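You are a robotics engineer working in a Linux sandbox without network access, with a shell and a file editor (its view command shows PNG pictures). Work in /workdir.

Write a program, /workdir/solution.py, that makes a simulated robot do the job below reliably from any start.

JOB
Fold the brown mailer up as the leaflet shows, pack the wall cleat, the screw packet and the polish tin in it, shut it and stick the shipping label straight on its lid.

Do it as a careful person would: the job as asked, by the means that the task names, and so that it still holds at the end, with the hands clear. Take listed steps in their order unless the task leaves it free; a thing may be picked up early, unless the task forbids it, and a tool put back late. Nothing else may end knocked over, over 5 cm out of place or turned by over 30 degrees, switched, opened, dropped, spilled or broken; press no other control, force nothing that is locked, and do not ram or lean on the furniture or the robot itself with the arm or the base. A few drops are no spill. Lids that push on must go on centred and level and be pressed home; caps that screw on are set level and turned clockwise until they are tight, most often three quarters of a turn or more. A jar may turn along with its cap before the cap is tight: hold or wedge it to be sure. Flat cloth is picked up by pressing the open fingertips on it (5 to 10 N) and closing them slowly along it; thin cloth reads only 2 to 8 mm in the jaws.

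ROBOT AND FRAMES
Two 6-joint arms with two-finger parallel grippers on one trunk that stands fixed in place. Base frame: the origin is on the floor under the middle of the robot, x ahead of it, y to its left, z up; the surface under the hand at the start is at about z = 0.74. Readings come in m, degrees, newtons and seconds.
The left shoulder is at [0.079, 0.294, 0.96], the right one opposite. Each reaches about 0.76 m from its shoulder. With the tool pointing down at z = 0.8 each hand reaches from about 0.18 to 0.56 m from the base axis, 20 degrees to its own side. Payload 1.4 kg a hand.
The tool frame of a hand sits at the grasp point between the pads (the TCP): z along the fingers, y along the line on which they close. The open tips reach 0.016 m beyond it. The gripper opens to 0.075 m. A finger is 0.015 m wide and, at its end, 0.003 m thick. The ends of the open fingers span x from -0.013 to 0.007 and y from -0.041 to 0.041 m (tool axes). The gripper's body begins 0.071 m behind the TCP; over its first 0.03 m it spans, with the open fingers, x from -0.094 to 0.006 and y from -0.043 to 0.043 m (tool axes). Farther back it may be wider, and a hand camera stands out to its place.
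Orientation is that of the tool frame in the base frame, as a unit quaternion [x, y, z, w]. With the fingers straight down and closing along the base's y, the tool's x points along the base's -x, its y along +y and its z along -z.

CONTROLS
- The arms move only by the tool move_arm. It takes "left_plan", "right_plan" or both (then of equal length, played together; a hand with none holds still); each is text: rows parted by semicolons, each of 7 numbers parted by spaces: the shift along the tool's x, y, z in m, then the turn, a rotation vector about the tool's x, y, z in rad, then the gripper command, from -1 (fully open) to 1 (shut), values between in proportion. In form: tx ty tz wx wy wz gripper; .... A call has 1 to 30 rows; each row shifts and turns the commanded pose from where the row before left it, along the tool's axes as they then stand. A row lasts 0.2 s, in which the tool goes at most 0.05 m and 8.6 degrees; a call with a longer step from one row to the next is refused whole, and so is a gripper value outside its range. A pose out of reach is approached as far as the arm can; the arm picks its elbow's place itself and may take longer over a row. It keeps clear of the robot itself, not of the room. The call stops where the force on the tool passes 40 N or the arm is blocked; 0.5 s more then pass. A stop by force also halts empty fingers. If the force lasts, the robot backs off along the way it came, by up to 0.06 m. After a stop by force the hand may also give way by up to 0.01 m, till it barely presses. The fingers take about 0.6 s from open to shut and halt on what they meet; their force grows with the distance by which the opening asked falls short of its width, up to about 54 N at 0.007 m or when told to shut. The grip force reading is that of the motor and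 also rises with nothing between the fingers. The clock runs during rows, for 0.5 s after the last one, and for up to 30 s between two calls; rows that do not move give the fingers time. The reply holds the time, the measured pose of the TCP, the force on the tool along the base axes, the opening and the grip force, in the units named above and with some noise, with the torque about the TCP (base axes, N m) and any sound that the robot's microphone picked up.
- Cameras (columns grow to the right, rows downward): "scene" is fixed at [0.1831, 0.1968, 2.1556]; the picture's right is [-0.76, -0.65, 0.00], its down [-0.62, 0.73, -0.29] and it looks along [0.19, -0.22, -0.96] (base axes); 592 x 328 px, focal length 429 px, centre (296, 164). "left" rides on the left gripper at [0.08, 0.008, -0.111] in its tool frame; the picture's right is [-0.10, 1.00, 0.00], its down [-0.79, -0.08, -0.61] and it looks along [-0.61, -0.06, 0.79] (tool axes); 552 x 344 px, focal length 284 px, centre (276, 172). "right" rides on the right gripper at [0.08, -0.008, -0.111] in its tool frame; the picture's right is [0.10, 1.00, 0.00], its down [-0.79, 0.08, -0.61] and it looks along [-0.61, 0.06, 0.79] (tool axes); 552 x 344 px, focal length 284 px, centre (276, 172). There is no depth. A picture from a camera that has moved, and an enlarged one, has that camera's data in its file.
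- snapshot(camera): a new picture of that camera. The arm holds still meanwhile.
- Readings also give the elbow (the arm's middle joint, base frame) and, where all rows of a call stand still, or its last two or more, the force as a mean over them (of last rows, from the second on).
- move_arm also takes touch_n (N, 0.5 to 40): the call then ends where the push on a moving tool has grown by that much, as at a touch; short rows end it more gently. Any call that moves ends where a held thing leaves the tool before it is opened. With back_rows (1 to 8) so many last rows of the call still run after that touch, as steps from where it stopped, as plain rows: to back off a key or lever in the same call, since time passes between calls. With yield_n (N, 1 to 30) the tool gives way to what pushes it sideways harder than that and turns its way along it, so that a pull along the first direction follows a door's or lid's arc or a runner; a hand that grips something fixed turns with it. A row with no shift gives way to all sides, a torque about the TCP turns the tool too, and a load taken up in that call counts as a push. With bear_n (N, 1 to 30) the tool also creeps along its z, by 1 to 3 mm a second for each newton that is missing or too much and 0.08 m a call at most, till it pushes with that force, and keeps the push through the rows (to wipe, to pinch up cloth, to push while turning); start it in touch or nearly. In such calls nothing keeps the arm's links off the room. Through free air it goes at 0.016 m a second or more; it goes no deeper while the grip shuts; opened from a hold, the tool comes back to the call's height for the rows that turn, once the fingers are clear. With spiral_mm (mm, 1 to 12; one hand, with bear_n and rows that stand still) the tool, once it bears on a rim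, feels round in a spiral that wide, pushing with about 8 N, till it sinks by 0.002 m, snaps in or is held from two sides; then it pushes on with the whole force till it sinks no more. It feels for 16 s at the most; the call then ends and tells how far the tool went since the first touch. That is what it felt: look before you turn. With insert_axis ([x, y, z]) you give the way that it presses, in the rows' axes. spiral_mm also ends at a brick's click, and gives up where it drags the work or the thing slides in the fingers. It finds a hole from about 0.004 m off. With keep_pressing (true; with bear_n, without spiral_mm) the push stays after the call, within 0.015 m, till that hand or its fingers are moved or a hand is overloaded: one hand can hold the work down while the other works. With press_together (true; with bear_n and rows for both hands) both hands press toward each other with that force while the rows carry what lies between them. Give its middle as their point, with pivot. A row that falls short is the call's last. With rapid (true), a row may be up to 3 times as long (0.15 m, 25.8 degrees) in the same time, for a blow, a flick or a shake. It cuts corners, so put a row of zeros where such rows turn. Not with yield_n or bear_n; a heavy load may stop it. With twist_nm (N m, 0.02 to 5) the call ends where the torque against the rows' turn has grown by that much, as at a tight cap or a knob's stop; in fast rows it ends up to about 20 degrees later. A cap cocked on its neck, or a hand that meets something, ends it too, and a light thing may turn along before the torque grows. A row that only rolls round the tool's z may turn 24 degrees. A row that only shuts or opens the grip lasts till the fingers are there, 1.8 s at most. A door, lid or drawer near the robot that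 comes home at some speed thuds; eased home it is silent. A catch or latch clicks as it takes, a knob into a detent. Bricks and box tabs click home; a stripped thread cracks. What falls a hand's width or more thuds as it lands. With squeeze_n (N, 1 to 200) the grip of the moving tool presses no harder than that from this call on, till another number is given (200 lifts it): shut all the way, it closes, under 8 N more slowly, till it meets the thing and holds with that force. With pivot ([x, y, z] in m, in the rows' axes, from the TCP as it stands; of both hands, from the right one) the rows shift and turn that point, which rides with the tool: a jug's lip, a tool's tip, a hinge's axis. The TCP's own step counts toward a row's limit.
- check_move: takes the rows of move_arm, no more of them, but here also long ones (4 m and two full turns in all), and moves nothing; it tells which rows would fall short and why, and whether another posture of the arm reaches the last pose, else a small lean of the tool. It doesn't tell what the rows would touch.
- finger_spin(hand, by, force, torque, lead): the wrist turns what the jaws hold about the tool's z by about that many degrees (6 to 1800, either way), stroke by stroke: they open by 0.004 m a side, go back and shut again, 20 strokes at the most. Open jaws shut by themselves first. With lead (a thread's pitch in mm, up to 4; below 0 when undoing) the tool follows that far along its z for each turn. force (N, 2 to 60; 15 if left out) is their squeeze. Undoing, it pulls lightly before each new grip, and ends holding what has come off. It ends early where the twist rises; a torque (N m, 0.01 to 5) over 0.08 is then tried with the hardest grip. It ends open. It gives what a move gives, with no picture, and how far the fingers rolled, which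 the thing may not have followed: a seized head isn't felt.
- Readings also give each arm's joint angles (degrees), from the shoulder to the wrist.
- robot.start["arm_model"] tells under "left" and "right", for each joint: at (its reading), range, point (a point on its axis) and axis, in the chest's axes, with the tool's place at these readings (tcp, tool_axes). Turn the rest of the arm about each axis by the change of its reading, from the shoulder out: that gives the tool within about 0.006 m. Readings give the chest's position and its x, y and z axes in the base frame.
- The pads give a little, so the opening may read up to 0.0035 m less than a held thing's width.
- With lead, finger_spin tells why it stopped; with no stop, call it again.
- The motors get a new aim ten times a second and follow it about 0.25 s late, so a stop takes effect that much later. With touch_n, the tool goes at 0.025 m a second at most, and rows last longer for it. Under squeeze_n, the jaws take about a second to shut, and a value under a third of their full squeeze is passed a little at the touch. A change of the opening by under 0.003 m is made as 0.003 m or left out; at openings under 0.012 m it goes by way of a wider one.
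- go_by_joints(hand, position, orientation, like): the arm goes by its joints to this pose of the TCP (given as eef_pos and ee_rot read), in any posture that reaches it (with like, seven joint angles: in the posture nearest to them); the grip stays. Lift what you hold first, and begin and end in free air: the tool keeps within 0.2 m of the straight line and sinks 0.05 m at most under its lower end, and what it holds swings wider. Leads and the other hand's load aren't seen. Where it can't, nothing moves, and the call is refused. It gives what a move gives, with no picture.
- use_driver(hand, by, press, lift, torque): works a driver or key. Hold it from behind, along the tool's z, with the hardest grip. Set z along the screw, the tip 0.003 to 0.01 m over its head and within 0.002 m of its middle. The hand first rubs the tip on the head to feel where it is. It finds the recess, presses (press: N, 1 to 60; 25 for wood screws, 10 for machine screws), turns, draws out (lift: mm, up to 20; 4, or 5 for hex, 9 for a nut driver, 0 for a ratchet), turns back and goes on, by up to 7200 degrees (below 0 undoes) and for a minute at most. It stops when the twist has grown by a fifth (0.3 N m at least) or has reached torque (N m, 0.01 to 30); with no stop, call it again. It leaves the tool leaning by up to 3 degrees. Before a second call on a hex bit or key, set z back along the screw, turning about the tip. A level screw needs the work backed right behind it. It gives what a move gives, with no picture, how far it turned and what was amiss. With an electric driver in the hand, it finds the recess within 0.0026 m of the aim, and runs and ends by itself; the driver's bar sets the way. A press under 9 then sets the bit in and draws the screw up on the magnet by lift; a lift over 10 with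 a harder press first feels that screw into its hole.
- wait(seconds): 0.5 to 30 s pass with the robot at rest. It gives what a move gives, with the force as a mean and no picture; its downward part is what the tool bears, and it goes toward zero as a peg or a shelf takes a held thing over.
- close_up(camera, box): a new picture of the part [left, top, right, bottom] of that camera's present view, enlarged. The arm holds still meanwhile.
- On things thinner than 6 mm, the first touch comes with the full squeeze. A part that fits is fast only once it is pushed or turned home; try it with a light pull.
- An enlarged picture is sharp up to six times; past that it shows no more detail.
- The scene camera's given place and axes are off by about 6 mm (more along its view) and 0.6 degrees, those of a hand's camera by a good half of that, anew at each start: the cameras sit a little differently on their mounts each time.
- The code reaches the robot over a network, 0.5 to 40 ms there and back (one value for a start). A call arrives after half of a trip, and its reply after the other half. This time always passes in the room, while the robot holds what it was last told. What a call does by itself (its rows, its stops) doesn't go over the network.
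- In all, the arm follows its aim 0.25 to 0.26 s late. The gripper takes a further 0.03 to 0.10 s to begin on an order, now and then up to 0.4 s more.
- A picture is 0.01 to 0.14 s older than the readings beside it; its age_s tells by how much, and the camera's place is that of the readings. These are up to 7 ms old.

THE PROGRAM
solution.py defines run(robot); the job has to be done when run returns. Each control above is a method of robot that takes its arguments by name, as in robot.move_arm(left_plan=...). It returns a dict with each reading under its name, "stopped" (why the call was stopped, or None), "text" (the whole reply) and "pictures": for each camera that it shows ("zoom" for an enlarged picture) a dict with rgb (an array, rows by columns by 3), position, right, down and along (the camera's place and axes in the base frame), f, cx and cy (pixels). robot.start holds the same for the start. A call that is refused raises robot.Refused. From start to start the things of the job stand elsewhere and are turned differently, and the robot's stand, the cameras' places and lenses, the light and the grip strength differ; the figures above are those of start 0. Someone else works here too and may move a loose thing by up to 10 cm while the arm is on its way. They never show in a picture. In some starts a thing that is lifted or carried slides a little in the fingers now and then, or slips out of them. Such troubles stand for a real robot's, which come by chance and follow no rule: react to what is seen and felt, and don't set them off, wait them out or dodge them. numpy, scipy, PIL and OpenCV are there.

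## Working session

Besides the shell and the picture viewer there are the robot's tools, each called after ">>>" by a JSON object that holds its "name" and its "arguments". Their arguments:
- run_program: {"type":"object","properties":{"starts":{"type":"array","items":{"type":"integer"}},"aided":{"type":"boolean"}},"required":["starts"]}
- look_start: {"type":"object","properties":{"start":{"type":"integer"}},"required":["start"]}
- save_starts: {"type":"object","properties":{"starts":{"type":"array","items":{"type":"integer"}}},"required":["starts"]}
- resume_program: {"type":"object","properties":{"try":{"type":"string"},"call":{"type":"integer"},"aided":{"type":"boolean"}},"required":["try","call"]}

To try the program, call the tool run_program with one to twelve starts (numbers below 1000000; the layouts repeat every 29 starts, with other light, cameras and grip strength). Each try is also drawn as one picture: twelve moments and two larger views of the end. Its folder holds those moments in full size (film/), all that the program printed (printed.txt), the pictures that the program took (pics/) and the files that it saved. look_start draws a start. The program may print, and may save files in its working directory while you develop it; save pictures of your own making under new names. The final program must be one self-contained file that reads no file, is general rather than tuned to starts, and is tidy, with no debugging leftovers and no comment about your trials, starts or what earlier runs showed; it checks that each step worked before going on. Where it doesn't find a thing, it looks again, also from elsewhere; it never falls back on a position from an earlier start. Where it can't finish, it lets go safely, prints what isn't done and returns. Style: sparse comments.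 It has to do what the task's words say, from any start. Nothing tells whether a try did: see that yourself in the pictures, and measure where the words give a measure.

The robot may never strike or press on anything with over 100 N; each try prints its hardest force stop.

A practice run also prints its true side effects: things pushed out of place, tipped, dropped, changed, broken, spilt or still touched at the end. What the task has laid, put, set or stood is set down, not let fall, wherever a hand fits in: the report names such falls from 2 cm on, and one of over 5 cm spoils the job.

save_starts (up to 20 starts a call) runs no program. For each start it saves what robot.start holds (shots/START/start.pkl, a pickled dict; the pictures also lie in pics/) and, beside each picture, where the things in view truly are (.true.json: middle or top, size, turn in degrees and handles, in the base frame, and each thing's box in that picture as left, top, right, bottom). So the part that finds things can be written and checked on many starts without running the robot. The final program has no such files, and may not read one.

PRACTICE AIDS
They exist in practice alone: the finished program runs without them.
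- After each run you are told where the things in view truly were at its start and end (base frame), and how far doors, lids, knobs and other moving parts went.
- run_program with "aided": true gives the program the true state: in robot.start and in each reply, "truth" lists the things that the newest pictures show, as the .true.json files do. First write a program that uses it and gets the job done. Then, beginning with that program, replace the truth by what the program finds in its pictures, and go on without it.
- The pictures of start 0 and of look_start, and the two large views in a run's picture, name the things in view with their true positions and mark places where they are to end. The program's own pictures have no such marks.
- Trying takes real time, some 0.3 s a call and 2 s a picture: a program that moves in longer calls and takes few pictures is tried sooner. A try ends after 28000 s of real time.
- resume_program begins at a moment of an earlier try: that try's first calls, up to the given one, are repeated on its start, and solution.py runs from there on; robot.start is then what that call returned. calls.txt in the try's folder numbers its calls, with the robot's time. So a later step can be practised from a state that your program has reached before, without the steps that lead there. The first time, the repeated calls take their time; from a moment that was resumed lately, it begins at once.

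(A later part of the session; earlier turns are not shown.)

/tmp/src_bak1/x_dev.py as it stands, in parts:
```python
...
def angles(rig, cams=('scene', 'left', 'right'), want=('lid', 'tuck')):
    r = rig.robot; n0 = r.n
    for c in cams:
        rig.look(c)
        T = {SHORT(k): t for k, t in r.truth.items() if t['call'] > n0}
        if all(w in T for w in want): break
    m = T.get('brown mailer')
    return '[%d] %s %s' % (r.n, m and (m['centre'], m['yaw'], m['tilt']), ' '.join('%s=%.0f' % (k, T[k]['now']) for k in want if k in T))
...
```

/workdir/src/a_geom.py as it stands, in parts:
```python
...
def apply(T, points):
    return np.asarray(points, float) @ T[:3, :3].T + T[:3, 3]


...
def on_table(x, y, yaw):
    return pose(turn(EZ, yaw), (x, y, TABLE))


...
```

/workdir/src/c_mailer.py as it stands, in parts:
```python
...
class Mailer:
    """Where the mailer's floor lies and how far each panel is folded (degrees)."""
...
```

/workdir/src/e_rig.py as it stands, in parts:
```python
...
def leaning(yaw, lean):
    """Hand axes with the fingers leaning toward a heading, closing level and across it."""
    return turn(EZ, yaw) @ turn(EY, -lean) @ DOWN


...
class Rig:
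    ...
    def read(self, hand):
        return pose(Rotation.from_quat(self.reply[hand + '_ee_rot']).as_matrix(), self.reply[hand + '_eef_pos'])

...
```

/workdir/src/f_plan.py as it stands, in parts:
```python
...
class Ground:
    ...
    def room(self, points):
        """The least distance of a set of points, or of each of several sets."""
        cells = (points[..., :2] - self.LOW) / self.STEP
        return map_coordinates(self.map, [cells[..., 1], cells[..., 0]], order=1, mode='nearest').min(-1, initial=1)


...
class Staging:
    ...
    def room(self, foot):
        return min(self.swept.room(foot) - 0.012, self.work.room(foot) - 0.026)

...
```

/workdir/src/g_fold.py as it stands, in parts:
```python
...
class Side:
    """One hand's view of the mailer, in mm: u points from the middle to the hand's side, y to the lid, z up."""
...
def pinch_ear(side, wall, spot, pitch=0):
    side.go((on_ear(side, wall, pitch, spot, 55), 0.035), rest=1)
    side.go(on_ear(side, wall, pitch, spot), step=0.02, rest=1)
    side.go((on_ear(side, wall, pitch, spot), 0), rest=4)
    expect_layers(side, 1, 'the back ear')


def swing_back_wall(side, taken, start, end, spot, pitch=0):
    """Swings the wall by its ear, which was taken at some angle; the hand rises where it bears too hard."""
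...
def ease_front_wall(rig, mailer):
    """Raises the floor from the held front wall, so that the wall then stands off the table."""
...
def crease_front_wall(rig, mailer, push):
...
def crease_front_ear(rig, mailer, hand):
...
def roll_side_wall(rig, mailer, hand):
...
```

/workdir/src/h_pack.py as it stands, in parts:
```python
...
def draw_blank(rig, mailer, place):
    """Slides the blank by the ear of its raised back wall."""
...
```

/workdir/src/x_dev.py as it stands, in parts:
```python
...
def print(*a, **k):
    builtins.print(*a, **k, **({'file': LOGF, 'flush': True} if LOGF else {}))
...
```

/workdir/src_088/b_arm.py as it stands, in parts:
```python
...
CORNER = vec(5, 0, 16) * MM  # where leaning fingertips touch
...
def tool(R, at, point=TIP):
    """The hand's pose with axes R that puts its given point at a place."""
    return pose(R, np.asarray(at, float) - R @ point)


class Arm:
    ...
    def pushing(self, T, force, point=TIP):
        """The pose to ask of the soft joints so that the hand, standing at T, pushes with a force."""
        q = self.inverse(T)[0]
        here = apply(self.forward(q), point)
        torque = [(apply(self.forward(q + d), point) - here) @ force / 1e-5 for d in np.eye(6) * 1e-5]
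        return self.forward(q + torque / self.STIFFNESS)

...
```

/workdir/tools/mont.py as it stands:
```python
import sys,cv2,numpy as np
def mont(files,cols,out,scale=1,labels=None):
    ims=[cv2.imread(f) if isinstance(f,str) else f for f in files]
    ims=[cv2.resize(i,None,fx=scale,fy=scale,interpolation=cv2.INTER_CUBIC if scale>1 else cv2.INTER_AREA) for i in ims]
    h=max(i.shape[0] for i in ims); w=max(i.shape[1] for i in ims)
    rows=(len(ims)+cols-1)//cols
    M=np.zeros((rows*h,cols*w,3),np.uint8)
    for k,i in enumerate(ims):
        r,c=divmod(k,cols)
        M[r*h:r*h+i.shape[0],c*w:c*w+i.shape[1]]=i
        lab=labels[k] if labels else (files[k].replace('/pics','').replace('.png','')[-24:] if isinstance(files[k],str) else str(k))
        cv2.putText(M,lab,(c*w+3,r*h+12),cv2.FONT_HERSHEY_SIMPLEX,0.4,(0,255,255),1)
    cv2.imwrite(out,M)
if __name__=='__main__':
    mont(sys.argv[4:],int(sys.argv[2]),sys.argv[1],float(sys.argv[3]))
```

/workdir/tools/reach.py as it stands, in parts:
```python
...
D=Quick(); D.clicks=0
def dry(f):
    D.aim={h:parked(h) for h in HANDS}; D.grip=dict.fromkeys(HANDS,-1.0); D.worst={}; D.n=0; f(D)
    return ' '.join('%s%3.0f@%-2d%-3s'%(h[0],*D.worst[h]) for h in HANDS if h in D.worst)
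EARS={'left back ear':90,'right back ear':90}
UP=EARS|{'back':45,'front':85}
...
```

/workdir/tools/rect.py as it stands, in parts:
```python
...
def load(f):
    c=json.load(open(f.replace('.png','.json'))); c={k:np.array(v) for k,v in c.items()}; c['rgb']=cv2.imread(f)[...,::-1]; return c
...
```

View /tmp/m.png

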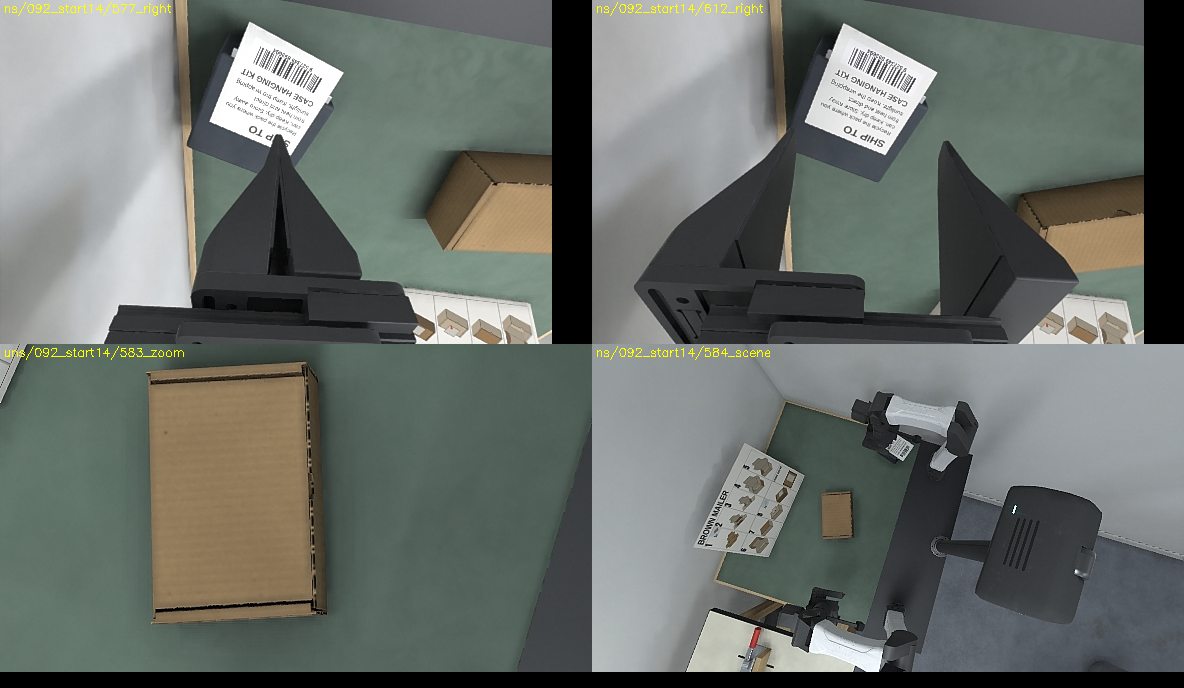

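```bash
cd /workdir && cat > /tmp/w1.py <<'E'
exec(open('/workdir/tools/reach.py').read())
def hb(rig,m):
    side,taken=Side(rig,m,'right'),m.angles['back']; pitch=max(taken-50,-4)
    pinch_ear(side,taken,(36,38),pitch); swing_back_wall(side,taken,taken,92,(36,38),pitch)
def rs(rig,m):
    hb(rig,m); rig.worst={}; roll_side_wall(rig,m,'left')
for yaw in (-90,-86,-94):
  print('yaw',yaw)
  for x in (0.355,0.365,0.372,0.378,0.385,0.392,0.402,0.42):
    m=lambda a:Mailer(on_table(x,0,yaw),a)
    B=EARS|{'back':43}
    print(int(x*1000),'front',dry(lambda r:crease_front_wall(r,m(B),9)),'| ease',dry(lambda r:ease_front_wall(r,m(B))),'| draw',dry(lambda r:draw_blank(r,m(B),on_table(.378,0,-90))),'| fe',dry(lambda r:crease_front_ear(r,m(UP),'left')),'| hb',dry(lambda r:hb(r,m(UP|{'back':40}))),'| roll',dry(lambda r:rs(r,m(UP|{'back':40}))))
E
python3 /tmp/w1.py; cat src/f_plan.py | sed -n 1,45p
```

```text
yaw -90
355 front l 13@16+3  r 13@16+3  | ease l 13@13+3  r 13@13+3  | draw l 13@7 +3  | fe l 13@11+3  r 13@13+3  | hb r 15@1 +3  | roll l 21@8 +3  r 28@10+2 
365 front l 13@16+3  r 13@16+3  | ease l 13@13+3  r 13@13+3  | draw l 13@7 +3  | fe l 13@11+3  r 13@13+3  | hb r 13@1 +3  | roll l 21@8 +3  r 29@10+2 
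372 front l 13@16+3  r 13@16+3  | ease l 13@13+3  r 13@13+3  | draw l 13@7 +3  | fe l 13@11+3  r 13@13+3  | hb r 11@1 +3  | roll l 21@8 +3  r 31@10+2 
378 front l 13@16+3  r 13@16+3  | ease l 13@13+3  r 13@13+3  | draw l 13@7 +3  | fe l 13@11+3  r 13@13+3  | hb r  9@1 +3  | roll l 21@8 +3  r 32@10+2 
385 front l 13@16+3  r 13@16+3  | ease l 13@13+3  r 13@13+3  | draw l 13@7 +3  | fe l 13@11+3  r 13@13+3  | hb r  7@1 +3  | roll l 21@8 +3  r 33@10+2 
392 front l 13@16+3  r 13@16+3  | ease l 13@12+3  r 13@13+3  | draw l 13@7 +3  | fe l 13@11+3  r 13@13+3  | hb r  4@1 +3  | roll l 21@8 +3  r 35@10+2 
402 front l 13@16+3  r 13@16+3  | ease l 10@12+3  r 13@13+3  | draw l 13@7 +3  | fe l 13@11+3  r 13@13+3  | hb r -1@1 +3  | roll l 21@8 +3  r 37@10+2 
420 front l 13@16+3  r 13@16+3  | ease l  2@12+3  r 13@13+3  | draw l  7@1 +3  | fe l 13@11+3  r 13@13+3  | hb r -7@1 +3  | roll l 21@8 +3  r 40@10+2 
yaw -86
355 front l 13@16+3  r 13@16+3  | ease l 13@13+3  r 13@13+3  | draw l 13@7 +3  | fe l 13@11+3  r 13@13+3  | hb r 13@1 +3  | roll l 21@8 +3  r 28@10+2 
365 front l 13@16+3  r 13@16+3  | ease l 13@13+3  r 13@13+3  | draw l 13@7 +3  | fe l 13@11+3  r 13@13+3  | hb r 10@1 +3  | roll l 21@8 +3  r 30@10+2 
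372 front l 13@16+3  r 13@16+3  | ease l 13@13+3  r 13@13+3  | draw l 13@7 +3  | fe l 13@11+3  r 13@13+3  | hb r  8@1 +3  | roll l 21@8 +3  r 32@10+2 
378 front l 13@16+3  r 13@16+3  | ease l 13@13+3  r 13@13+3  | draw l 13@7 +3  | fe l 13@11+3  r 13@13+3  | hb r  6@1 +3  | roll l 21@8 +3  r 33@10+2 
385 front l 13@16+3  r 13@16+3  | ease l 13@13+3  r 13@13+3  | draw l 13@7 +3  | fe l 13@11+3  r 13@13+3  | hb r  3@1 +3  | roll l 21@8 +3  r 34@10+2 
392 front l 13@16+3  r 13@16+3  | ease l 13@13+3  r 13@13+3  | draw l 13@7 +3  | fe l 13@11+3  r 13@13+3  | hb r -2@1 +3  | roll l 21@8 +3  r 36@10+2 
402 front l 13@16+3  r 13@16+3  | ease l 13@12+3  r 13@13+3  | draw l 13@7 +3  | fe l 13@11+3  r 13@13+3  | hb r -8@1 +3  | roll l 21@8 +3  r 38@10+2 
420 front l 13@16+3  r 13@16+3  | ease l  7@12+3  r 13@13+3  | draw l 11@1 +3  | fe l 13@11+3  r 13@13+3  | hb r -7@1 +3  | roll l 21@8 +3  r 42@10+2 
yaw -94
355 front l 13@16+3  r 13@16+3  | ease l 13@13+3  r 13@13+3  | draw l 13@7 +3  | fe l 13@11+3  r 13@13+3  | hb r 16@1 +3  | roll l 21@8 +3  r 27@10+2 
365 front l 13@16+3  r 13@16+3  | ease l 13@13+3  r 13@13+3  | draw l 13@7 +3  | fe l 13@11+3  r 13@13+3  | hb r 16@1 +3  | roll l 21@8 +3  r 29@10+2 
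372 front l 13@16+3  r 13@16+3  | ease l 13@13+3  r 13@13+3  | draw l 13@7 +3  | fe l 13@11+3  r 13@13+3  | hb r 14@1 +3  | roll l 21@8 +3  r 30@10+2 
378 front l 13@16+3  r 13@16+3  | ease l 13@13+3  r 13@13+3  | draw l 13@7 +3  | fe l 13@11+3  r 13@13+3  | hb r 13@1 +3  | roll l 21@8 +3  r 31@10+2 
385 front l 13@16+3  r 13@16+3  | ease l 12@12+3  r 13@13+3  | draw l 13@7 +3  | fe l 13@11+3  r 13@13+3  | hb r 11@1 +3  | roll l 21@8 +3  r 33@10+2 
392 front l 13@16+3  r 13@16+3  | ease l 10@12+3  r 13@13+3  | draw l 13@7 +3  | fe l 13@11+3  r 13@13+3  | hb r  9@1 +3  | roll l 21@8 +3  r 34@10+2 
402 front l 13@16+3  r 13@16+3  | ease l  6@12+3  r 13@13+3  | draw l 10@1 +3  | fe l 13@11+3  r 13@13+3  | hb r  5@1 +3  | roll l 21@8 +3  r 36@10+2 
420 front l 13@16+3  r 13@16+3  | ease l -6@12+3  r 13@13+3  | draw l -2@1 far | fe l 13@11+3  r 13@13+3  | hb r -8@1 +3  | roll l 20@8 +3  r 40@10+2 


# ---------------------------------------------------------------- laying out the work

PIVOT = vec(0, 60, 0) * MM  # the flat blank turns about this point in the least room
CARRY_LEANS = (0, 10, 20, 30)
LEANS = {'wall cleat': (8, 16, 24), 'screw packet': (0, 8, 16, 24), 'polish tin': (12, 18)}


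class Ground:
    """A map of how far each place on the table is from some outlines."""

    STEP, LOW = 3 * MM, vec(0, -0.8)

    def __init__(self, outlines):
        free = np.ones((500, 340), np.uint8)
        for outline in outlines:
            cv2.fillPoly(free, [np.round((outline[:, :2] - self.LOW) / self.STEP).astype(np.int32)], 0)
        self.map = (cv2.distanceTransform(free, cv2.DIST_L2, 5) - cv2.distanceTransform(1 - free, cv2.DIST_L2, 5)) * self.STEP

    def room(self, points):
        """The least distance of a set of points, or of each of several sets."""
        cells = (points[..., :2] - self.LOW) / self.STEP
        return map_coordinates(self.map, [cells[..., 1], cells[..., 0]], order=1, mode='nearest').min(-1, initial=1)


def footprint(name, place):
    corners = apply(place, item_outline(name))
    return np.concatenate([np.linspace(a, b, 1 + int(norm(b - a) / 0.012), endpoint=False)
                           for a, b in zip(corners, np.roll(corners, -1, 0))])


def others(bench, name):
    return [footprint(other, place) for other, place in bench.items.items() if other != name]


def lying(mailer):
    return [corners for corners in mailer.corners().values() if corners[:, 2].min() < TABLE + THICK]


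class Stations:
    """Where the mailer lies for each stage of the job."""

    def __init__(self, bench):
        feeder = apply(bench.label, flat(np.vstack([FEEDER, rectangle(LABEL)])))[:, 1].max()
```

```bash
cd /workdir && grep -E 'seen|steer|stage|Look|STOP' runs/092_start11/log.txt | cut -c1-150 | head -90
```

```text
[40] seen [491.2 -75. ] 62.4 0.86 | (490 -72 62 0) 
[50] seen [491.1 -75. ] 62.4 0.86 | (490 -72 62 0) 
[50] stage polish tin [490. 342.]
[70] seen [491.2 -75.1] 62.4 0.85 | (490 -72 62 0) 
[70] stage screw packet [570. 352.]
[91] seen [491.2 -75.1] 62.4 0.86 | (490 -72 62 0) 
[91] steer 122 205 -130 -100 10 10 [424.9 -58.6] 12.4
[111] seen [413.  -55.7] 23.1 0.78 | (412 -53 23 0) 
[111] steer 45 294 50 -100 10 10 [392.9 -76.9] -18.6
[130] seen [362.4 -91.5] 15.3 0.65 | (361 -89 15 0) 
[130] steer 45 294 50 -100 10 10 [397.6 -78.2] -13.9
[147] seen [317.4 -88.6] 6.8 0.57 | (316 -86 7 0) 
[147] steer 45 294 50 -100 10 10 [437.2 -79.8] -4.6
[164] seen [326.1 -96.5] -0.40 0.63 | (324 -94 0 0) 
[164] steer 45 294 130 -100 10 10 [423.1 -77. ] -18.3
[180] seen [339.8 -94.7] -0.27 0.65 | (338 -92 0 0) 
[180] steer 45 294 50 -100 10 10 [459.3 -78.6] -12.2
[198] seen [327.1 -85.5] -8.7 0.68 | (325 -82 -9 0) 
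[198] steer -45 294 130 -100 10 10 [375.3 -67.4] -37.7
[216] seen [ 313.7 -113.4] -19.7 0.64 | (312 -111 -20 0) 
[216] steer -45 294 50 -100 10 10 [405.6 -67.7] -37.3
[232] seen [ 315.  -110.1] -19.1 0.67 | (313 -107 -19 0) 
[232] steer -45 294 50 -100 10 10 [406.1 -68. ] -36.8
[249] seen [ 315.1 -109.9] -19.0 0.65 | (313 -107 -19 0) 
[249] steer -45 294 50 -100 10 10 [406.1 -68.1] -36.7
[267] seen [326.5 -95.6] -24.8 0.72 | (325 -93 -25 0) 
[267] steer -122 205 130 -100 10 10 [384.7 -17.8] -72.8
[284] seen [317.8 -48.4] -33.6 0.70 | (316 -45 -34 0) 
[284] steer -122 205 130 -100 10 10 [383.  -30.9] -79.5
[301] seen [300.8 -20.8] -44.6 0.71 | (299 -18 -45 0) 
[301] steer -122 205 210 0 9 9 [352.  -0.] -90.0
[320] seen [276.8 -22.2] -60.8 0.71 | (275 -19 -61 0) 
[320] steer -130 100 210 0 9 9 [352.   0.] -90.0
[339] seen [261.8 -27.8] -60.2 0.69 | (260 -25 -60 0) 
[339] steer -122 205 210 0 6 6 [352.   0.] -90.0
[357] seen [264.2 -19.7] -63.5 0.69 | (263 -17 -64 0) 
[357] steer -122 205 210 0 6 6 [352.  -0.] -90.0
[373] seen [272.3 -13.7] -67.1 0.72 | (271 -11 -67 0) 
[373] steer -130 100 210 0 9 9 [352.   0.] -90.0
[389] seen [246.6 -18.4] -66.5 0.66 | (245 -15 -67 0) 
[389] steer -122 205 210 0 7 7 [352.   0.] -90.0
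[405] seen [259.3 -22.2] -66.3 0.68 | (258 -19 -66 0) 
[405] steer -122 205 210 0 6 6 [352.   0.] -90.0
[424] seen [296.8 -15.9] -75.0 0.76 | (296 -13 -75 0) 
[424] steer -122 205 210 0 4 4 [352.   0.] -90.0
[440] seen [309.9  -4. ] -78.1 0.76 | (309 -1 -78 0) 
[440] steer -122 205 210 0 4 4 [352.   0.] -90.0
[456] seen [319.6  -2.5] -80.8 0.79 | (318 0 -81 0) 
[456] steer -122 205 210 0 3 3 [352.   0.] -90.0
```

```bash
cd /workdir && grep -E 'shove|  end' runs/092_start11/log.txt | cut -c1-190 | sed -n '1,20p;29,34p'; ls runs/092_start11/pics/*_scene.png | wc -l; P=runs/092_start11/pics; F=($(ls $P/*_scene.png)); echo ${#F[@]}; python3 tools/mont.py /tmp/m.png 3 0.85 ${F[8]} ${F[9]} ${F[10]} ${F[12]} ${F[15]} ${F[22]}
```

```text
[101] shove 10 [-1.2  0.9 -1.5] [-3.   1.1  7.5] 15 [ 2.9  0.5 -1.8] [-0.7  0.7 -1.2] [1.6 0.1 7.1] 3 [-0.2  1.5 -2.1]
[102]   end [19.  -3.5  0.5] [-5.9  0.8  0.8] [ 0.8 -4.6 -0.8] [ 6.3 -2.6  9.1]
[120] shove 10 [-0.5 -0.2 -0.8] [ 1.3 -0.2  7.1] 15 [ 3.3 -1.3 -1. ] [-0.9 -0.7 -0.6] [ 2.6  0.6 10.1] 15 [ 0.5  0.7 -2.7]
[121]   end [17.5 -7.1  0.6] [-6.5  1.6  2.1] [ 6.1  1.7 -1.2] [5.8 0.6 9.1]
[139] shove 10 [ 1.  -0.8 -0.9] [0.6 0.2 5.7] 15 [ 3.9 -1.2 -1.7] [-0.6 -0.2 -1.1] [-1.2 -0.8  8.4] 15 [ 0.5  0.4 -2.3]
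[140]   end [18.3 -4.7  0.5] [-6.7  2.   2.2] [ 3.3 -0.8 -1.5] [5.8 0.  9.3]
[156] shove 10 [ 0.3 -0.4 -1.4] [-3.1  1.8 10.4] 15 [ 4.1 -2.3 -3.2] [-2.7 -0.4 -0.9] [-0.2  0.2  6.1] 15 [ 0.   0.  -1.5]
[157]   end [19.6 -2.9 -0.8] [-5.1  0.7  1.7] [ 6.5 -2.7 -3.3] [ 6.1 -0.4  2.1]
[172] shove 10 [-1.   0.2 -1.1] [-3.   1.2  6.2] 15 [ 2.  -1.6 -1.6] [-0.3 -0.8 -0.7] [ 1.7 -0.8  6.5] 15 [ 1.   1.8 -1.9]
[173]   end [16.4 -6.6  0.1] [-7.2  1.5  0.9] [ 2.2  0.5 -3.2] [7.6 3.3 4.4]
[190] shove 10 [-1.3  0.7 -1.4] [-0.4  0.2  7.9] 15 [ 3.6 -2.4 -3.2] [-1.1 -0.3 -0.9] [-0.7  0.3  6.2] 15 [ 1.3 -0.3 -1.1]
[191]   end [17.7 -3.6 -1. ] [-7.1  1.3  1.7] [-4.  -1.5 -3.3] [6.5 0.6 4.7]
[206] shove 10 [ 0.2  0.4 -0.8] [-1.4  0.6  7.4] 15 [ 3.3 -1.6 -2.1] [-0.7 -0.2 -1.1] [-3.6 -1.2  6.8] 15 [-0.2  1.3 -2. ]
[207]   end [16.6 -5.9 -0. ] [-6.   0.9  0.7] [ 8.3 -6.6 -0.8] [ 5.8 -1.1  6.8]
[224] shove 10 [-1.8 -0.1 -1.1] [ 0.3 -0.1  5.8] 15 [ 3.8 -0.4 -1. ] [-3.7 -2.2 -0.9] [-2.9 -1.   8.5] 15 [ 0.   0.  -1.5]
[225]   end [16.5 -5.5  0.2] [-8.1  1.4  0.5] [ 3.   0.8 -1.7] [ 5.5 -0.9  2.7]
[241] shove 10 [-1.4 -0.4 -1. ] [-2.5  1.4  5.9] 15 [ 5.2 -1.3 -1.4] [ 0.  -0.3 -1. ] [1.3 0.2 5.5] 15 [ 0.7  1.6 -0.9]
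[242]   end [15.9 -4.9  0.4] [-6.   2.5  1.4] [ 4.7  0.9 -0.6] [ 6.2 -0.8  5.7]
[259] shove 10 [-1.5  0.9 -1.2] [-0.2  0.4  8.4] 15 [ 5.4 -1.5 -2.6] [-1.2 -1.1 -1.1] [-3.1 -0.9  7.8] 15 [ 1.3  1.2 -0.9]
[260]   end [15.5 -5.2 -0.6] [-7.   2.3  1.2] [ 5.1  0.7 -0.7] [ 6.3 -2.1  5.6]
[349] shove 6 [-2.2 -0.3 -0.8] [ 2.1 -0.3  6.3] 15 [ 4.7 -2.3 -2.2] [-1.3 -0.8 -1.1] [-2.  -0.6  7.8] 15 [ 1.1  3.1 -1.8]
[350]   end [14.7 -6.7 -0.1] [-9.   3.7  1.3] [ 0.3  4.9 -0.7] [ 0.1 -4.5  7.7]
[365] shove 6 [-2.5  0.6 -0.9] [1.3 0.4 6.2] 15 [ 4.4 -1.7 -2.1] [-1.  -0.3 -0.8] [ 0.4 -0.2  5.8] 15 [ 1.3  0.7 -1. ]
[366]   end [13.2 -4.9  0.4] [-7.6  3.7  2.8] [-1.6  4.5 -0.5] [ 0.5 -2.3  5.6]
[381] shove 9 [-1.9  1.5 -0.9] [ 0.8 -0.9  6.2] 15 [ 5.  -2.2 -2.1] [-0.4  0.1 -0.9] [ 0.5 -0.1  8.3] 15 [ 1.8  0.8 -1.7]
[382]   end [-3.9 -0.3 -1.5] [ 6.5 -0.6  8.1] [ 0.9  0.5 -1.3] [ 5.5 -0.8  8.8]
33
33
```

View /tmp/m.png

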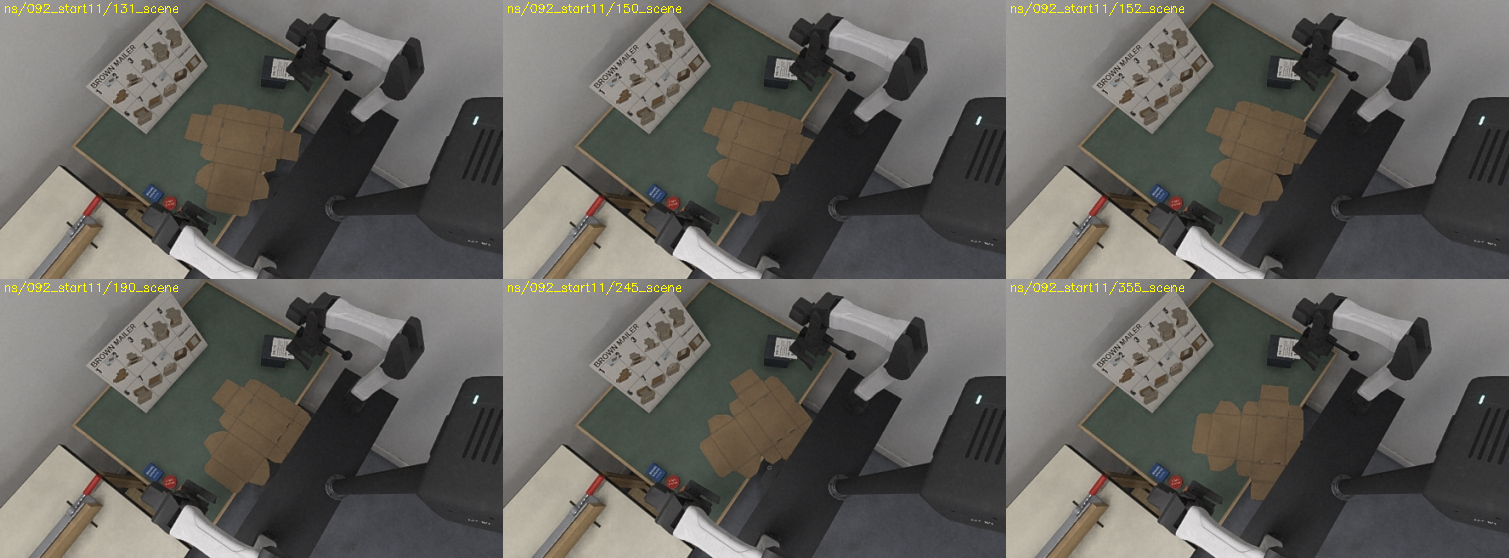

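```bash
cd /workdir && cat > /tmp/w2.py <<'E'
exec(open('/workdir/tools/reach.py').read())
arm=D.arm['left']
for p in ((0.33,0.2),(0.45,0.15),(0.5,0.1)):
  for yaw in (-20,-50,-80):
    T=tool(leaning(yaw,15),(*p,0.743),CORNER)
    C=np.array([(apply(arm.pushing(T,e,CORNER),CORNER)-apply(T,CORNER))*1000 for e in np.eye(3)]).T
    print(p,yaw,'room %.0f'%arm.room(T),np.round(C,2).tolist())
E
python3 /tmp/w2.py; for r in 092_start5 092_start15 092_start22 092_start7; do echo $r; grep -E 'seen|steer|  end' runs/$r/log.txt | sed -n '1,/Lbe/p' | cut -c1-110 | grep -B1 -A2 steer | grep -v '^--' | awk '!a[$0]++' | head -22; done
```

```text
(0.33, 0.2) -20 room 40 [[5.15, -0.9, 0.88], [-0.89, 3.09, -0.32], [0.92, -0.31, 0.46]]
(0.33, 0.2) -50 room 40 [[5.3, -0.85, 0.84], [-0.84, 3.0, -0.31], [0.89, -0.29, 0.45]]
(0.33, 0.2) -80 room 42 [[5.44, -0.92, 0.73], [-0.91, 2.97, -0.27], [0.78, -0.25, 0.43]]
(0.45, 0.15) -20 room 46 [[5.0, -0.7, 1.03], [-0.69, 3.48, -0.4], [1.08, -0.38, 0.9]]
(0.45, 0.15) -50 room 45 [[5.14, -0.65, 1.0], [-0.64, 3.39, -0.38], [1.04, -0.37, 0.89]]
(0.45, 0.15) -80 room 44 [[5.28, -0.72, 0.89], [-0.71, 3.36, -0.34], [0.94, -0.32, 0.87]]
(0.5, 0.1) -20 room 31 [[4.81, -0.62, 1.06], [-0.61, 3.8, -0.48], [1.1, -0.46, 1.19]]
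(0.5, 0.1) -50 room 31 [[4.95, -0.57, 1.03], [-0.55, 3.7, -0.47], [1.08, -0.45, 1.18]]
(0.5, 0.1) -80 room 29 [[5.08, -0.64, 0.93], [-0.62, 3.66, -0.42], [0.98, -0.4, 1.16]]
092_start5
[96] seen [539.1 -94.7] 79.6 0.88 | (538 -93 80 0) 
[96] steer 210 0 -122 205 10 10 [488.3  38.2] 129.6
[105]   end [-5.6  1.4 -4.3] [ 5.  -0.8  1.6] [12.2  4.2 -0.3] [-4.3 -1.7  5.1]
[114] seen [567.5 -19.2] 103.9 0.91 | (566 -17 104 0) 
[114] steer 210 0 -122 205 10 10 [469.8  53.2] 152.4
[123]   end [-5.8 -1.6 -3.7] [4.  1.  3.2] [21.5  4.3  1.1] [-6.3 -1.5  1. ]
[132] seen [511.6  27.1] 129.1 0.88 | (510 29 129 0) 
[132] steer 130 -100 -122 205 10 10 [444.9  59.9] 177.3
[141]   end [ 4.8 -0.5 -1.9] [5.4 3.1 9.2] [18.4 12.2 -1. ] [-7.5 -3.3  1.1]
[150] seen [447.7  43.7] 162.9 0.87 | (446 45 163 0) 
[150] steer 50 -100 45 294 10 10 [411.6  51.7] -149.5
[159]   end [ 3.6 -4.7 -1.4] [5.  1.8 6.8] [15.9  5.9 -0.4] [-7.1 -2.1  5.6]
[168] seen [426.1  40. ] -166.8 0.84 | (424 42 -167 0) 
[168] steer -130 -100 122 205 10 10 [359.4  28.9] -118.8
[177]   end [ 0.1 -1.7 -1.8] [6.5 2.2 8.4] [20.6  6.7  1.5] [-5.1 -1.5  1. ]
[186] seen [354.6  33.6] -133.2 0.82 | (353 35 -133 0) 
[186] steer -210 0 122 205 9 9 [352.   0.] -90.0
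[195]   end [-0.7 -0.4 -1.8] [5.4 1.7 7.3] [15.7 14.5  1.4] [-7.2 -3.9  2.8]
[204] seen [315.3  16.5] -110.8 0.76 | (313 18 -111 0) 
[204] steer -210 0 122 205 5 5 [352.   0.] -90.0
[212]   end [ 4.3  0.3 -1.8] [5.  2.  8.6] [17.7 10.4  1.4] [-8.2 -5.1  3.1]
[219] seen [320.5   4.8] -102.4 0.78 | (319 6 -102 0) 
092_start15
[115] seen [439.7  -9.8] 155.3 0.75 | (439 -10 156 0) 
[115] steer 50 -100 45 294 10 10 [387.4  19.7] -155.8
[122]   end [ 0.7 -2.6 -1.1] [5.2 0.4 7.7] [23.2  3.3  0.3] [-6.3 -0.3  2.2]
[131] seen [357.8 -14.5] 171.1 0.64 | (357 -15 171 0) 
[131] steer 50 -100 -45 294 10 10 [469.1  24.9] -177.2
[140]   end [-1.5 -0.9 -2. ] [5.6 0.8 6.3] [14.2  1.8 -0.2] [-8.6 -1.3  4.3]
[149] seen [410.2  -0.8] -166.1 0.84 | (409 -1 -166 0) 
[149] steer -130 -100 122 205 10 10 [359.2  -6.5] -118.4
[158]   end [ 4.2 -2.1 -1.8] [5.5 1.  7.4] [19.2  4.3  1.7] [-5.6 -1.8  1.3]
[167] seen [331.4  -6.1] -135.8 0.79 | (331 -7 -136 0) 
[167] steer -210 0 122 205 10 10 [352. -15.] -90.0
[177]   end [-1.8  6.9 -1.7] [ 2.6 -3.5  3.8] [ 6.5 12.1  0.9] [-6.1 -4.4  5.1]
[186] seen [292.9  -0.9] -111.8 0.79 | (292 -2 -112 0) 
[186] steer -210 0 122 205 6 6 [352. -15.] -90.0
[195]   end [-3.1  6.3 -1.8] [ 2.  -3.6  4.2] [ 4.  12.7  1. ] [-7.2 -3.4  2.5]
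[202] seen [292.4  -3.1] -106.6 0.79 | (291 -4 -106 0) 
[202] steer -210 0 122 205 6 6 [352. -15.] -90.0
[212]   end [-0.5 -0.8 -2.6] [-1.7 -3.9 14.6] [6.9 9.  1. ] [-6.4 -3.7  3.8]
[219] seen [317.7 -13.2] -99.9 0.83 | (317 -14 -100 0) 
[219] steer -210 0 122 205 4 4 [352. -15.] -90.0
[229]   end [-2.6  6.5 -1.8] [ 2.8 -3.8  3.5] [ 5.3 11.6  0.6] [-6.3 -3.7  5.7]
[236] seen [341.9  -2.4] -93.3 0.87 | (341 -3 -93 0) 
092_start22
[105] seen [ 517.2 -178.2] -14.4 0.92 | (515 -178 -14 0) 
[105] steer -45 294 50 -100 10 10 [357.9 -25.9] -64.4
[114]   end [  3.  -15.3  -1.4] [-7.2  2.1  0.9] [-1.1 -3.  -0.9] [ 6.1 -2.7 11.8]
[123] seen [354.6 -58.5] -38.6 0.77 | (352 -58 -39 0) 
[138] seen [354.6 -58.5] -38.6 0.78 | (352 -58 -39 0) 
[138] steer -122 205 210 0 10 10 [352.3  -5.5] -84.7
[148]   end [ 15.2 -10.6  -1.8] [-6.3  3.1  3.6] [ 1.4  2.6 -1.9] [ 7.2 -0.7  8. ]
[157] seen [300.2 -31.8] -61.2 0.72 | (298 -31 -61 0) 
[157] steer -122 205 210 0 6 6 [352.   0.] -90.0
[167]   end [19.6 -7.7 -1.7] [-7.9  4.7  2.5] [ 0.9  3.  -1.7] [ 5.9 -2.1  8.3]
[174] seen [288.9 -16. ] -67.9 0.73 | (287 -15 -68 0) 
[174] steer -122 205 210 0 5 5 [352.   0.] -90.0
[184]   end [18.8 -7.7 -1.6] [-7.1  4.   2.3] [-1.2  2.6 -1.6] [ 4.7 -1.2  7.8]
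[191] seen [303.4  -6.7] -75.2 0.77 | (301 -6 -75 0) 
[191] steer -122 205 210 0 4 4 [352.   0.] -90.0
[200]   end [18.7 -8.7 -1.2] [-7.7  2.6  1.5] [ 0.8  1.7 -2.1] [ 2.  -5.5 11. ]
[207] seen [308.2  -4.7] -76.9 0.79 | (306 -4 -77 0) 
[207] steer -122 205 210 0 4 4 [352.  -0.] -90.0
[217]   end [18.1 -7.7 -1.4] [-7.9  4.2  2.3] [-0.2  1.8 -2.1] [ 0.1 -5.5 11.5]
[224] seen [316.7  -2.6] -79.5 0.77 | (314 -2 -80 0) 
[224] steer -122 205 210 0 3 3 [352.  -0.] -90.0
[234]   end [14.7 -7.1 -2. ] [-7.5  4.5  4.8] [-2.6  0.6 -2.3] [ 1.5 -2.9 13.8]
092_start7
[92] seen [375.7  -9.1] -108.1 0.81 | (376 -9 -108 0) 
[92] steer -210 0 210 0 5 5 [352.  -0.] -90.0
[101]   end [ 2.4  1.3 -1.8] [ 4.9 -0.1  7.1] [23.   4.1  1.7] [-3.9 -0.7  2. ]
[108] seen [349.8  -0.7] -100.1 0.73 | (350 -1 -100 0) 
[108] steer -210 0 210 0 4 4 [352.   0.] -90.0
[118]   end [ 6.3  3.2 -1.8] [ 0.1 -4.8  7.4] [ 6.2  4.6 -0.9] [-0.1 -3.6  8.9]
[125] seen [351.2   0.7] -94.0 0.82 | (352 1 -94 0) 
```

```bash
cd /workdir && cat > /tmp/w3.py <<'E'
import pickle,sys,re,numpy as np
np.set_printoptions(precision=0,suppress=True)
import glob
for r in sorted(glob.glob('/workdir/runs/08[78]_start*')+glob.glob('/workdir/runs/09[02]_start*')):
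    try: L=pickle.load(open(r+'/log.pkl','rb'))
    except Exception as e: print(r,e); continue
    cks=[(int(m[1]),int(m[2])) for m in re.finditer(r'CK (\d) (\d+)',open(r+'/log.txt').read())]
    seen=set()
    for n,aim,rep,o in L:
        t=rep.get('text','')
        if 'out of reach' in t:
            l=[x for x in t.split('\n') if 'out of reach' in x][0]
            st=max([k for k,c in cks if c<n]+[0])
            m=re.search(r'row (\d+).*short by ([\d.]+) m and ([\d.]+)',l)
            h='left' if 'left' in l else 'right'
            key=(st,h,tuple(np.round(np.array(rep[h+'_eef_pos'])*30)))
            if key in seen: continue
            seen.add(key)
            print(r[-11:],n,'st',st,h[0],np.array(rep[h+'_eef_pos'])*1000,m and m.groups(),l[m.end():][8:110] if m else l[:150])
E
python3 /tmp/w3.py; diff /tmp/h_pack_bearn.py src/h_pack.py
```

```text
/087_start1 535 st 8 l [473.  34. 875.] ('1', '0.005', '2.0') )
087_start14 554 st 8 r [ 218. -332.  848.] ('1', '0.015', '1.0') )
087_start14 588 st 8 l [316. 237. 957.] ('8', '0.015', '4.0') )
087_start17 247 st 3 r [ 343. -209.  818.] ('1', '0.019', '1.0') )
/088_start4 62 st 1 l [ 213.  334. 1020.] ('1', '0.018', '1.0') )
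090_start16 203 st 4 r [454. -89. 867.] ('1', '0.006', '2.0') )
092_start14 564 st 8 r [ 219. -332.  846.] ('1', '0.014', '1.0') )
092_start17 416 st 6 r [ 448. -220. 1018.] ('15', '0.008', '4.0') )
092_start17 428 st 6 r [ 450. -204. 1011.] ('4', '0.013', '1.0') )
092_start17 431 st 6 r [ 450. -206. 1012.] ('1', '0.021', '0.0') )
092_start17 434 st 6 r [ 449. -205. 1018.] ('1', '0.018', '1.0') )
092_start17 458 st 6 r [ 450. -204. 1018.] ('1', '0.017', '1.0') )
092_start24 253 st 4 r [ 464. -116.  875.] ('9', '0.02', '1.0') )
092_start24 256 st 4 r [ 459. -118.  879.] ('1', '0.017', '0.0') )
092_start24 259 st 4 r [ 456. -119.  892.] ('1', '0.023', '1.0') )
092_start24 267 st 4 r [ 458. -116.  890.] ('1', '0.013', '1.0') )
092_start24 290 st 4 r [ 449. -120.  917.] ('1', '0.015', '0.0') )
092_start24 323 st 4 r [ 451. -117.  918.] ('1', '0.025', '2.0') )
/092_start4 473 st 4 r [462. -90. 866.] ('1', '0.004', '2.0') )
/092_start5 300 st 3 r [242. -20. 802.] ('1', '0.022', '1.0') )
7,10c7,9
< # pairs of spots for two fingertips (mm), one on each half of the blank: in notches of its edge, or on top of it
< FRONT, BACK, WING, TUCK = (173, -78, 0), (173, 78, 0), (131, 143, 0), (104, 265, 0)
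< IN_NOTCHES = ((FRONT, BACK), (FRONT, WING), (FRONT, TUCK), (WING, TUCK), (WING, WING))
< ON_TOP = [((130, a, 3), (130, b, 3)) for a, b in ((0, 0), (-45, 45), (-45, -45), (100, 100), (0, 100))]
---
> # where fingertips may bear on the flat blank (mm); on small panels far apart they turn it best
> HOLDS = both_sides([(130, -100), (140, 0), (210, 0), (130, 100), (122, 205), (45, 294), (50, -100)])
> PRESSES = {15: 0, 3: 0.4, 27: 0.6}  # leans of the fingers and how unwelcome each is
13c12
< def following(rig, hand, points, mailer=None):
---
> def following(rig, hand, points, mailer=None, presses=PRESSES):
17,19c16,18
<     for yaw, (lean, cost) in itertools.product((-20, -50, 10, -80), ((15, 0), (3, 0.4), (27, 0.6), (39, 1.6))):
<         poses = [tool(leaning(SIDE[hand] * yaw, lean), point + EZ * CORNER[0] * sind(lean)) for point in points]
<         rooms = list(itertools.takewhile(lambda room: room > 10, (rig.ease(hand, T, mailer, 0) for T in poses)))
---
>     for yaw, (lean, cost) in itertools.product((-20, -50, 10, -80), presses.items()):
>         poses = [tool(leaning(SIDE[hand] * yaw, lean), point, CORNER) for point in points]
>         rooms = list(itertools.takewhile(lambda room: room > 7, (rig.ease(hand, T, mailer, 0) for T in poses)))
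26,27c25,30
< def shove(rig, paths, mailer=None):
<     """Bears on what is under the fingertips at the start of their paths and draws them along."""
---
> def shove(rig, paths, mailer=None, force=4):
>     """Bears on what is under the fingertips at the start of their paths and draws it along."""
>     def dragging(hand, A, B):
>         way = unit(B[:3, 3] - A[:3, 3] - EZ * 0.2 * MM)
>         return shifted(rig.arm[hand].pushing(shifted(B, way * 5 * MM), force * (0.9 * way - EZ), CORNER), EZ * extra[hand][2])
> 
32c35
<     rig.move({hand: [shifted(path[0], extra[hand])] for hand, path in paths.items()}, step=0.006, rest=1)
---
>     bear_down(rig, {hand: path[0] for hand, path in paths.items()}, extra, force)
34,37c37
<     rig.halted |= set(paths)
<     rig.move({hand: [shifted(path[0], extra[hand])] * 4 + [
<         shifted(B, extra[hand] + unit(B[:3, 3] - A[:3, 3] - EZ * 0.2 * MM) * 10 * MM) for A, B in zip(path, path[1:])]
<         for hand, path in paths.items()}, step=0.011, rest=2, bear_n=2)
---
>     rig.move({hand: [dragging(hand, A, B) for A, B in zip(path, path[1:])] for hand, path in paths.items()}, step=0.011, rest=1)
39d38
<     dbg_note('TEXT', rig.reply['text'][:900])
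46,53c45,47
<     """Slides the flat blank a stretch along a route. Friction alone does for the last bit, but not for turning it far."""
<     far = abs(wrap(heading(route[-1]) - heading(route[0]))) > 30
<     route = route[:11] if far else route
< 
<     @functools.cache
<     def run(hand, *spot):
<         return following(rig, hand, [apply(T, vec(*spot) * MM) for T in route])
< 
---
>     """Slides the flat blank with a fingertip of each hand along as much of a route as they can follow."""
>     runs = {hand: [(hold, *following(rig, hand, [apply(T, vec(*hold, 3) * MM) for T in route])) for hold in HOLDS]
>             for hand in HANDS}
55,62c49,56
<     for (a, b), s, order in itertools.product(IN_NOTCHES if far else ON_TOP, (1, -1), (1, -1)):
<         spots = ((s * a[0], *a[1:]), (-s * b[0], *b[1:]))[::order]
<         paths, merits = zip(*[run(hand, *spot) for hand, spot in zip(HANDS, spots)])
<         stages = list(itertools.takewhile(lambda poses: apart(rig, *poses) > 30, zip(*paths)))
<         score = len(stages) / 2 + min(merits) - 2 * (a == b == WING)
<         if len(stages) > 1 and score > best[0]:
<             best = (score, stages)
<             dbg_spots = spots
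---
>     for (a, left, merit), (b, right, other) in itertools.product(*runs.values()):
>         span = norm(np.subtract(a, b))
>         score = min(merit, other) + min(span, 380) / 50
>         if span > 200 and score + min(len(left), len(right)) / 2 > best[0]:
>             stages = list(itertools.takewhile(lambda poses: apart(rig, *poses) > 30, zip(left, right)))
>             if len(stages) > 1 and score + len(stages) / 2 > best[0]:
>                 best = (score + len(stages) / 2, stages)
>                 dbg_spots = (a, b)
221c215,219
<     for T in [T for spot in spots for T in following(rig, 'left', [apply(rig.bench.items[name], spot)], mailer)[0]][:1]:
---
> 
>     def plan(shifts):
>         return [following(rig, 'left', apply(rig.bench.items[name], spot) + shifts, mailer, PRESSES | {39: 1.4}) for spot in spots]
> 
>     for T in [T for path, _ in plan([np.zeros(3)]) for T in path][:1]:
223c221
<     runs = [following(rig, 'left', apply(rig.bench.items[name], spot) + [np.zeros(3), *goal], mailer) for spot in spots]
---
>     runs = plan([np.zeros(3), *goal])
```

```bash
cd /workdir && cat > /tmp/w4.py <<'E'
import pickle,sys,numpy as np
np.set_printoptions(precision=0,suppress=True,linewidth=200)
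L=pickle.load(open('/workdir/runs/%s/log.pkl'%sys.argv[1],'rb')); h=sys.argv[2]
for n,aim,rep,o in L:
    if int(sys.argv[3])<=n<=int(sys.argv[4]):
        print(n,aim[h][:3,3]*1000,np.array(rep[h+'_eef_pos'])*1000-aim[h][:3,3]*1000,np.array(rep[h+'_joint angles']),np.array(rep[h+'_contact_force']),rep['text'].split('\n')[0][:90])
E
python3 /tmp/w4.py 092_start4 right 290 306; python3 /tmp/w4.py 092_start17 right 414 430;  python3 /tmp/w4.py 092_start5 right 296 302; python3 -c "
import pickle;s=pickle.load(open('shots/16/start.pkl','rb'));print(s['arm_model']['right']['range'])"
```

```text
290 [ 340. -126.  857.] [ 7. -2. -3.] [ 29.  15.   0. 117.  37.  73. -57.] [ 2.  1. -1.] time_s: 488.6
291 [ 271. -318.  977.] [ 4.  1. -4.] [ -6.  -4.   0. 110.  73.  88.   1.] [-2.  0. -2.] time_s: 491.8
292 [ 271. -318.  977.] [ 3.  1. -3.] [ -6.  -3.   0. 109.  74.  88.   1.] [-3.  1. -2.] time_s: 494.6
293 [ 271. -318.  977.] [ 3.  1. -3.] [ -6.  -3.   0. 109.  74.  88.   1.] [-1. -0. -1.] time_s: 496.7
296 [470. -92. 866.] [-13.  -7.  -3.] [24. 65.  0. 34. 88. 88. 24.] [ 7.  4. -0.] time_s: 499.9
297 [470. -92. 811.] [-12.  -5.   3.] [24. 66.  0. 43. 77. 87. 24.] [2. 1. 1.] time_s: 501.2
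298 [470. -92. 811.] [-12.  -3.   2.] [24. 66.  0. 43. 77. 87. 24.] [-7. -3. -1.] time_s: 502.9
299 [455. -93. 808.] [-26.  -8.   2.] [26. 48.  0. 76. 55. 90. 26.] [4. 1. 4.] time_s: 504.1
300 [442. -94. 802.] [-25.  -7.   1.] [29. 36.  0. 98. 33. 96. 28.] [1. 1. 7.] time_s: 505.2
301 [429. -94. 795.] [-19.  -5.  -0.] [ 32.  28.   0. 116.  11. 103.  29.] [1. 1. 0.] time_s: 506.3
302 [418. -95. 785.] [-18.  -4.  -0.] [ 36.  25.   0. 131. -11. 110.  29.] [0. 1. 7.] time_s: 507.5
304 [415. -95. 782.] [-13.  -2.   2.] [ 38.  25.   0. 135. -20. 113.  28.] [-1. -1. 12.] time_s: 510.0
306 [412. -95. 778.] [-9. -1.  7.] [ 39.  26.   0. 138. -30. 116.  28.] [-2. -0. 12.] time_s: 512.5
414 [ 271. -319.  976.] [10. -1. -2.] [ -5.  -5.   0. 110.  71.  91.   2.] [-3.  1. -2.] time_s: 675.0
416 [ 448. -220. 1018.] [0. 0. 0.] [ -2.  27.   0.  67.  87.  42. -90.] [-5.  1. -3.] time_s: 678.7
417 [ 450. -149.  966.] [-4.  2.  1.] [  8.  26.   0.  81.  68.  41. -83.] [3. 0. 2.] time_s: 680.4
418 [ 450. -149.  966.] [-3.  2.  0.] [  8.  26.   0.  81.  67.  40. -83.] [-4. -0.  0.] time_s: 682.2
419 [ 450. -149.  966.] [-3.  2.  0.] [  8.  26.   0.  81.  67.  41. -83.] [-3.  1.  1.] time_s: 685.7
420 [ 450. -149.  966.] [-3.  2.  0.] [  8.  26.   0.  81.  67.  41. -83.] [-3.  0.  1.] time_s: 687.2
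421 [ 450. -149.  966.] [-7.  1. -0.] [  8.  26.   0.  81.  69.  40. -83.] [-3. -2. -0.] time_s: 689.8
422 [ 450. -149.  966.] [-4.  1.  0.] [  8.  26.   0.  81.  68.  41. -84.] [-2. -2.  1.] time_s: 692.3
423 [ 450. -149.  966.] [-2.  1.  0.] [  8.  26.   0.  81.  67.  41. -83.] [-2. -1.  0.] time_s: 694.6
424 [ 450. -149.  966.] [-2.  1.  0.] [  8.  26.   0.  81.  67.  41. -83.] [-2. -1.  0.] time_s: 695.6
425 [ 450. -149.  966.] [-2.  2.  0.] [  8.  26.   0.  81.  67.  41. -83.] [-2. -1.  0.] time_s: 698.3
426 [ 450. -149.  966.] [-2.  2.  0.] [  8.  26.   0.  81.  67.  41. -83.] [-2. -1.  0.] time_s: 701.8
427 [ 450. -149.  966.] [-3.  2. -2.] [  8.  26.   0.  81.  67.  41. -83.] [ 6. -0.  1.] time_s: 703.2
428 [ 450. -204. 1011.] [0. 0. 0.] [ -0.  29.   0.  66.  88.  40. -95.] [3. 0. 2.] time_s: 704.6
429 [ 450. -204. 1011.] [-1.  1. -1.] [ -0.  29.   0.  67.  88.  40. -95.] [ 5. -1.  1.] time_s: 705.9
296 [ 270. -319.  976.] [-1. -0. -0.] [ -5.  -6.   0. 111.  72.  90.  -1.] [-2.  0. -0.] time_s: 467.9
297 [ 270. -319.  976.] [-1. -0. -0.] [ -5.  -6.   0. 111.  72.  90.  -1.] [-1.  1. -0.] time_s: 470.1
298 [246. -20. 804.] [-5. -1. -1.] [ 64.  20.   0. 126.  18.  96. -35.] [-2. -3.  1.] time_s: 473.6
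300 [242. -20. 802.] [0. 0. 0.] [ 64.  20.   0. 126.  18.  96. -35.] [-2. -3.  1.] time_s: 475.0
301 [242. -20. 802.] [0. 0. 0.] [ 64.  20.   0. 126.  18.  96. -35.] [-2. -3.  2.] time_s: 476.1
302 [242. -20. 802.] [0. 0. 0.] [ 64.  20.   0. 126.  18.  96. -35.] [-1. -3.  1.] time_s: 477.6
[[-148.0, 173.0], [-88.0, 118.0], [0.0, 0.0], [2.0, 175.0], [-88.0, 88.0], [2.0, 178.0], [-118.0, 118.0]]
```

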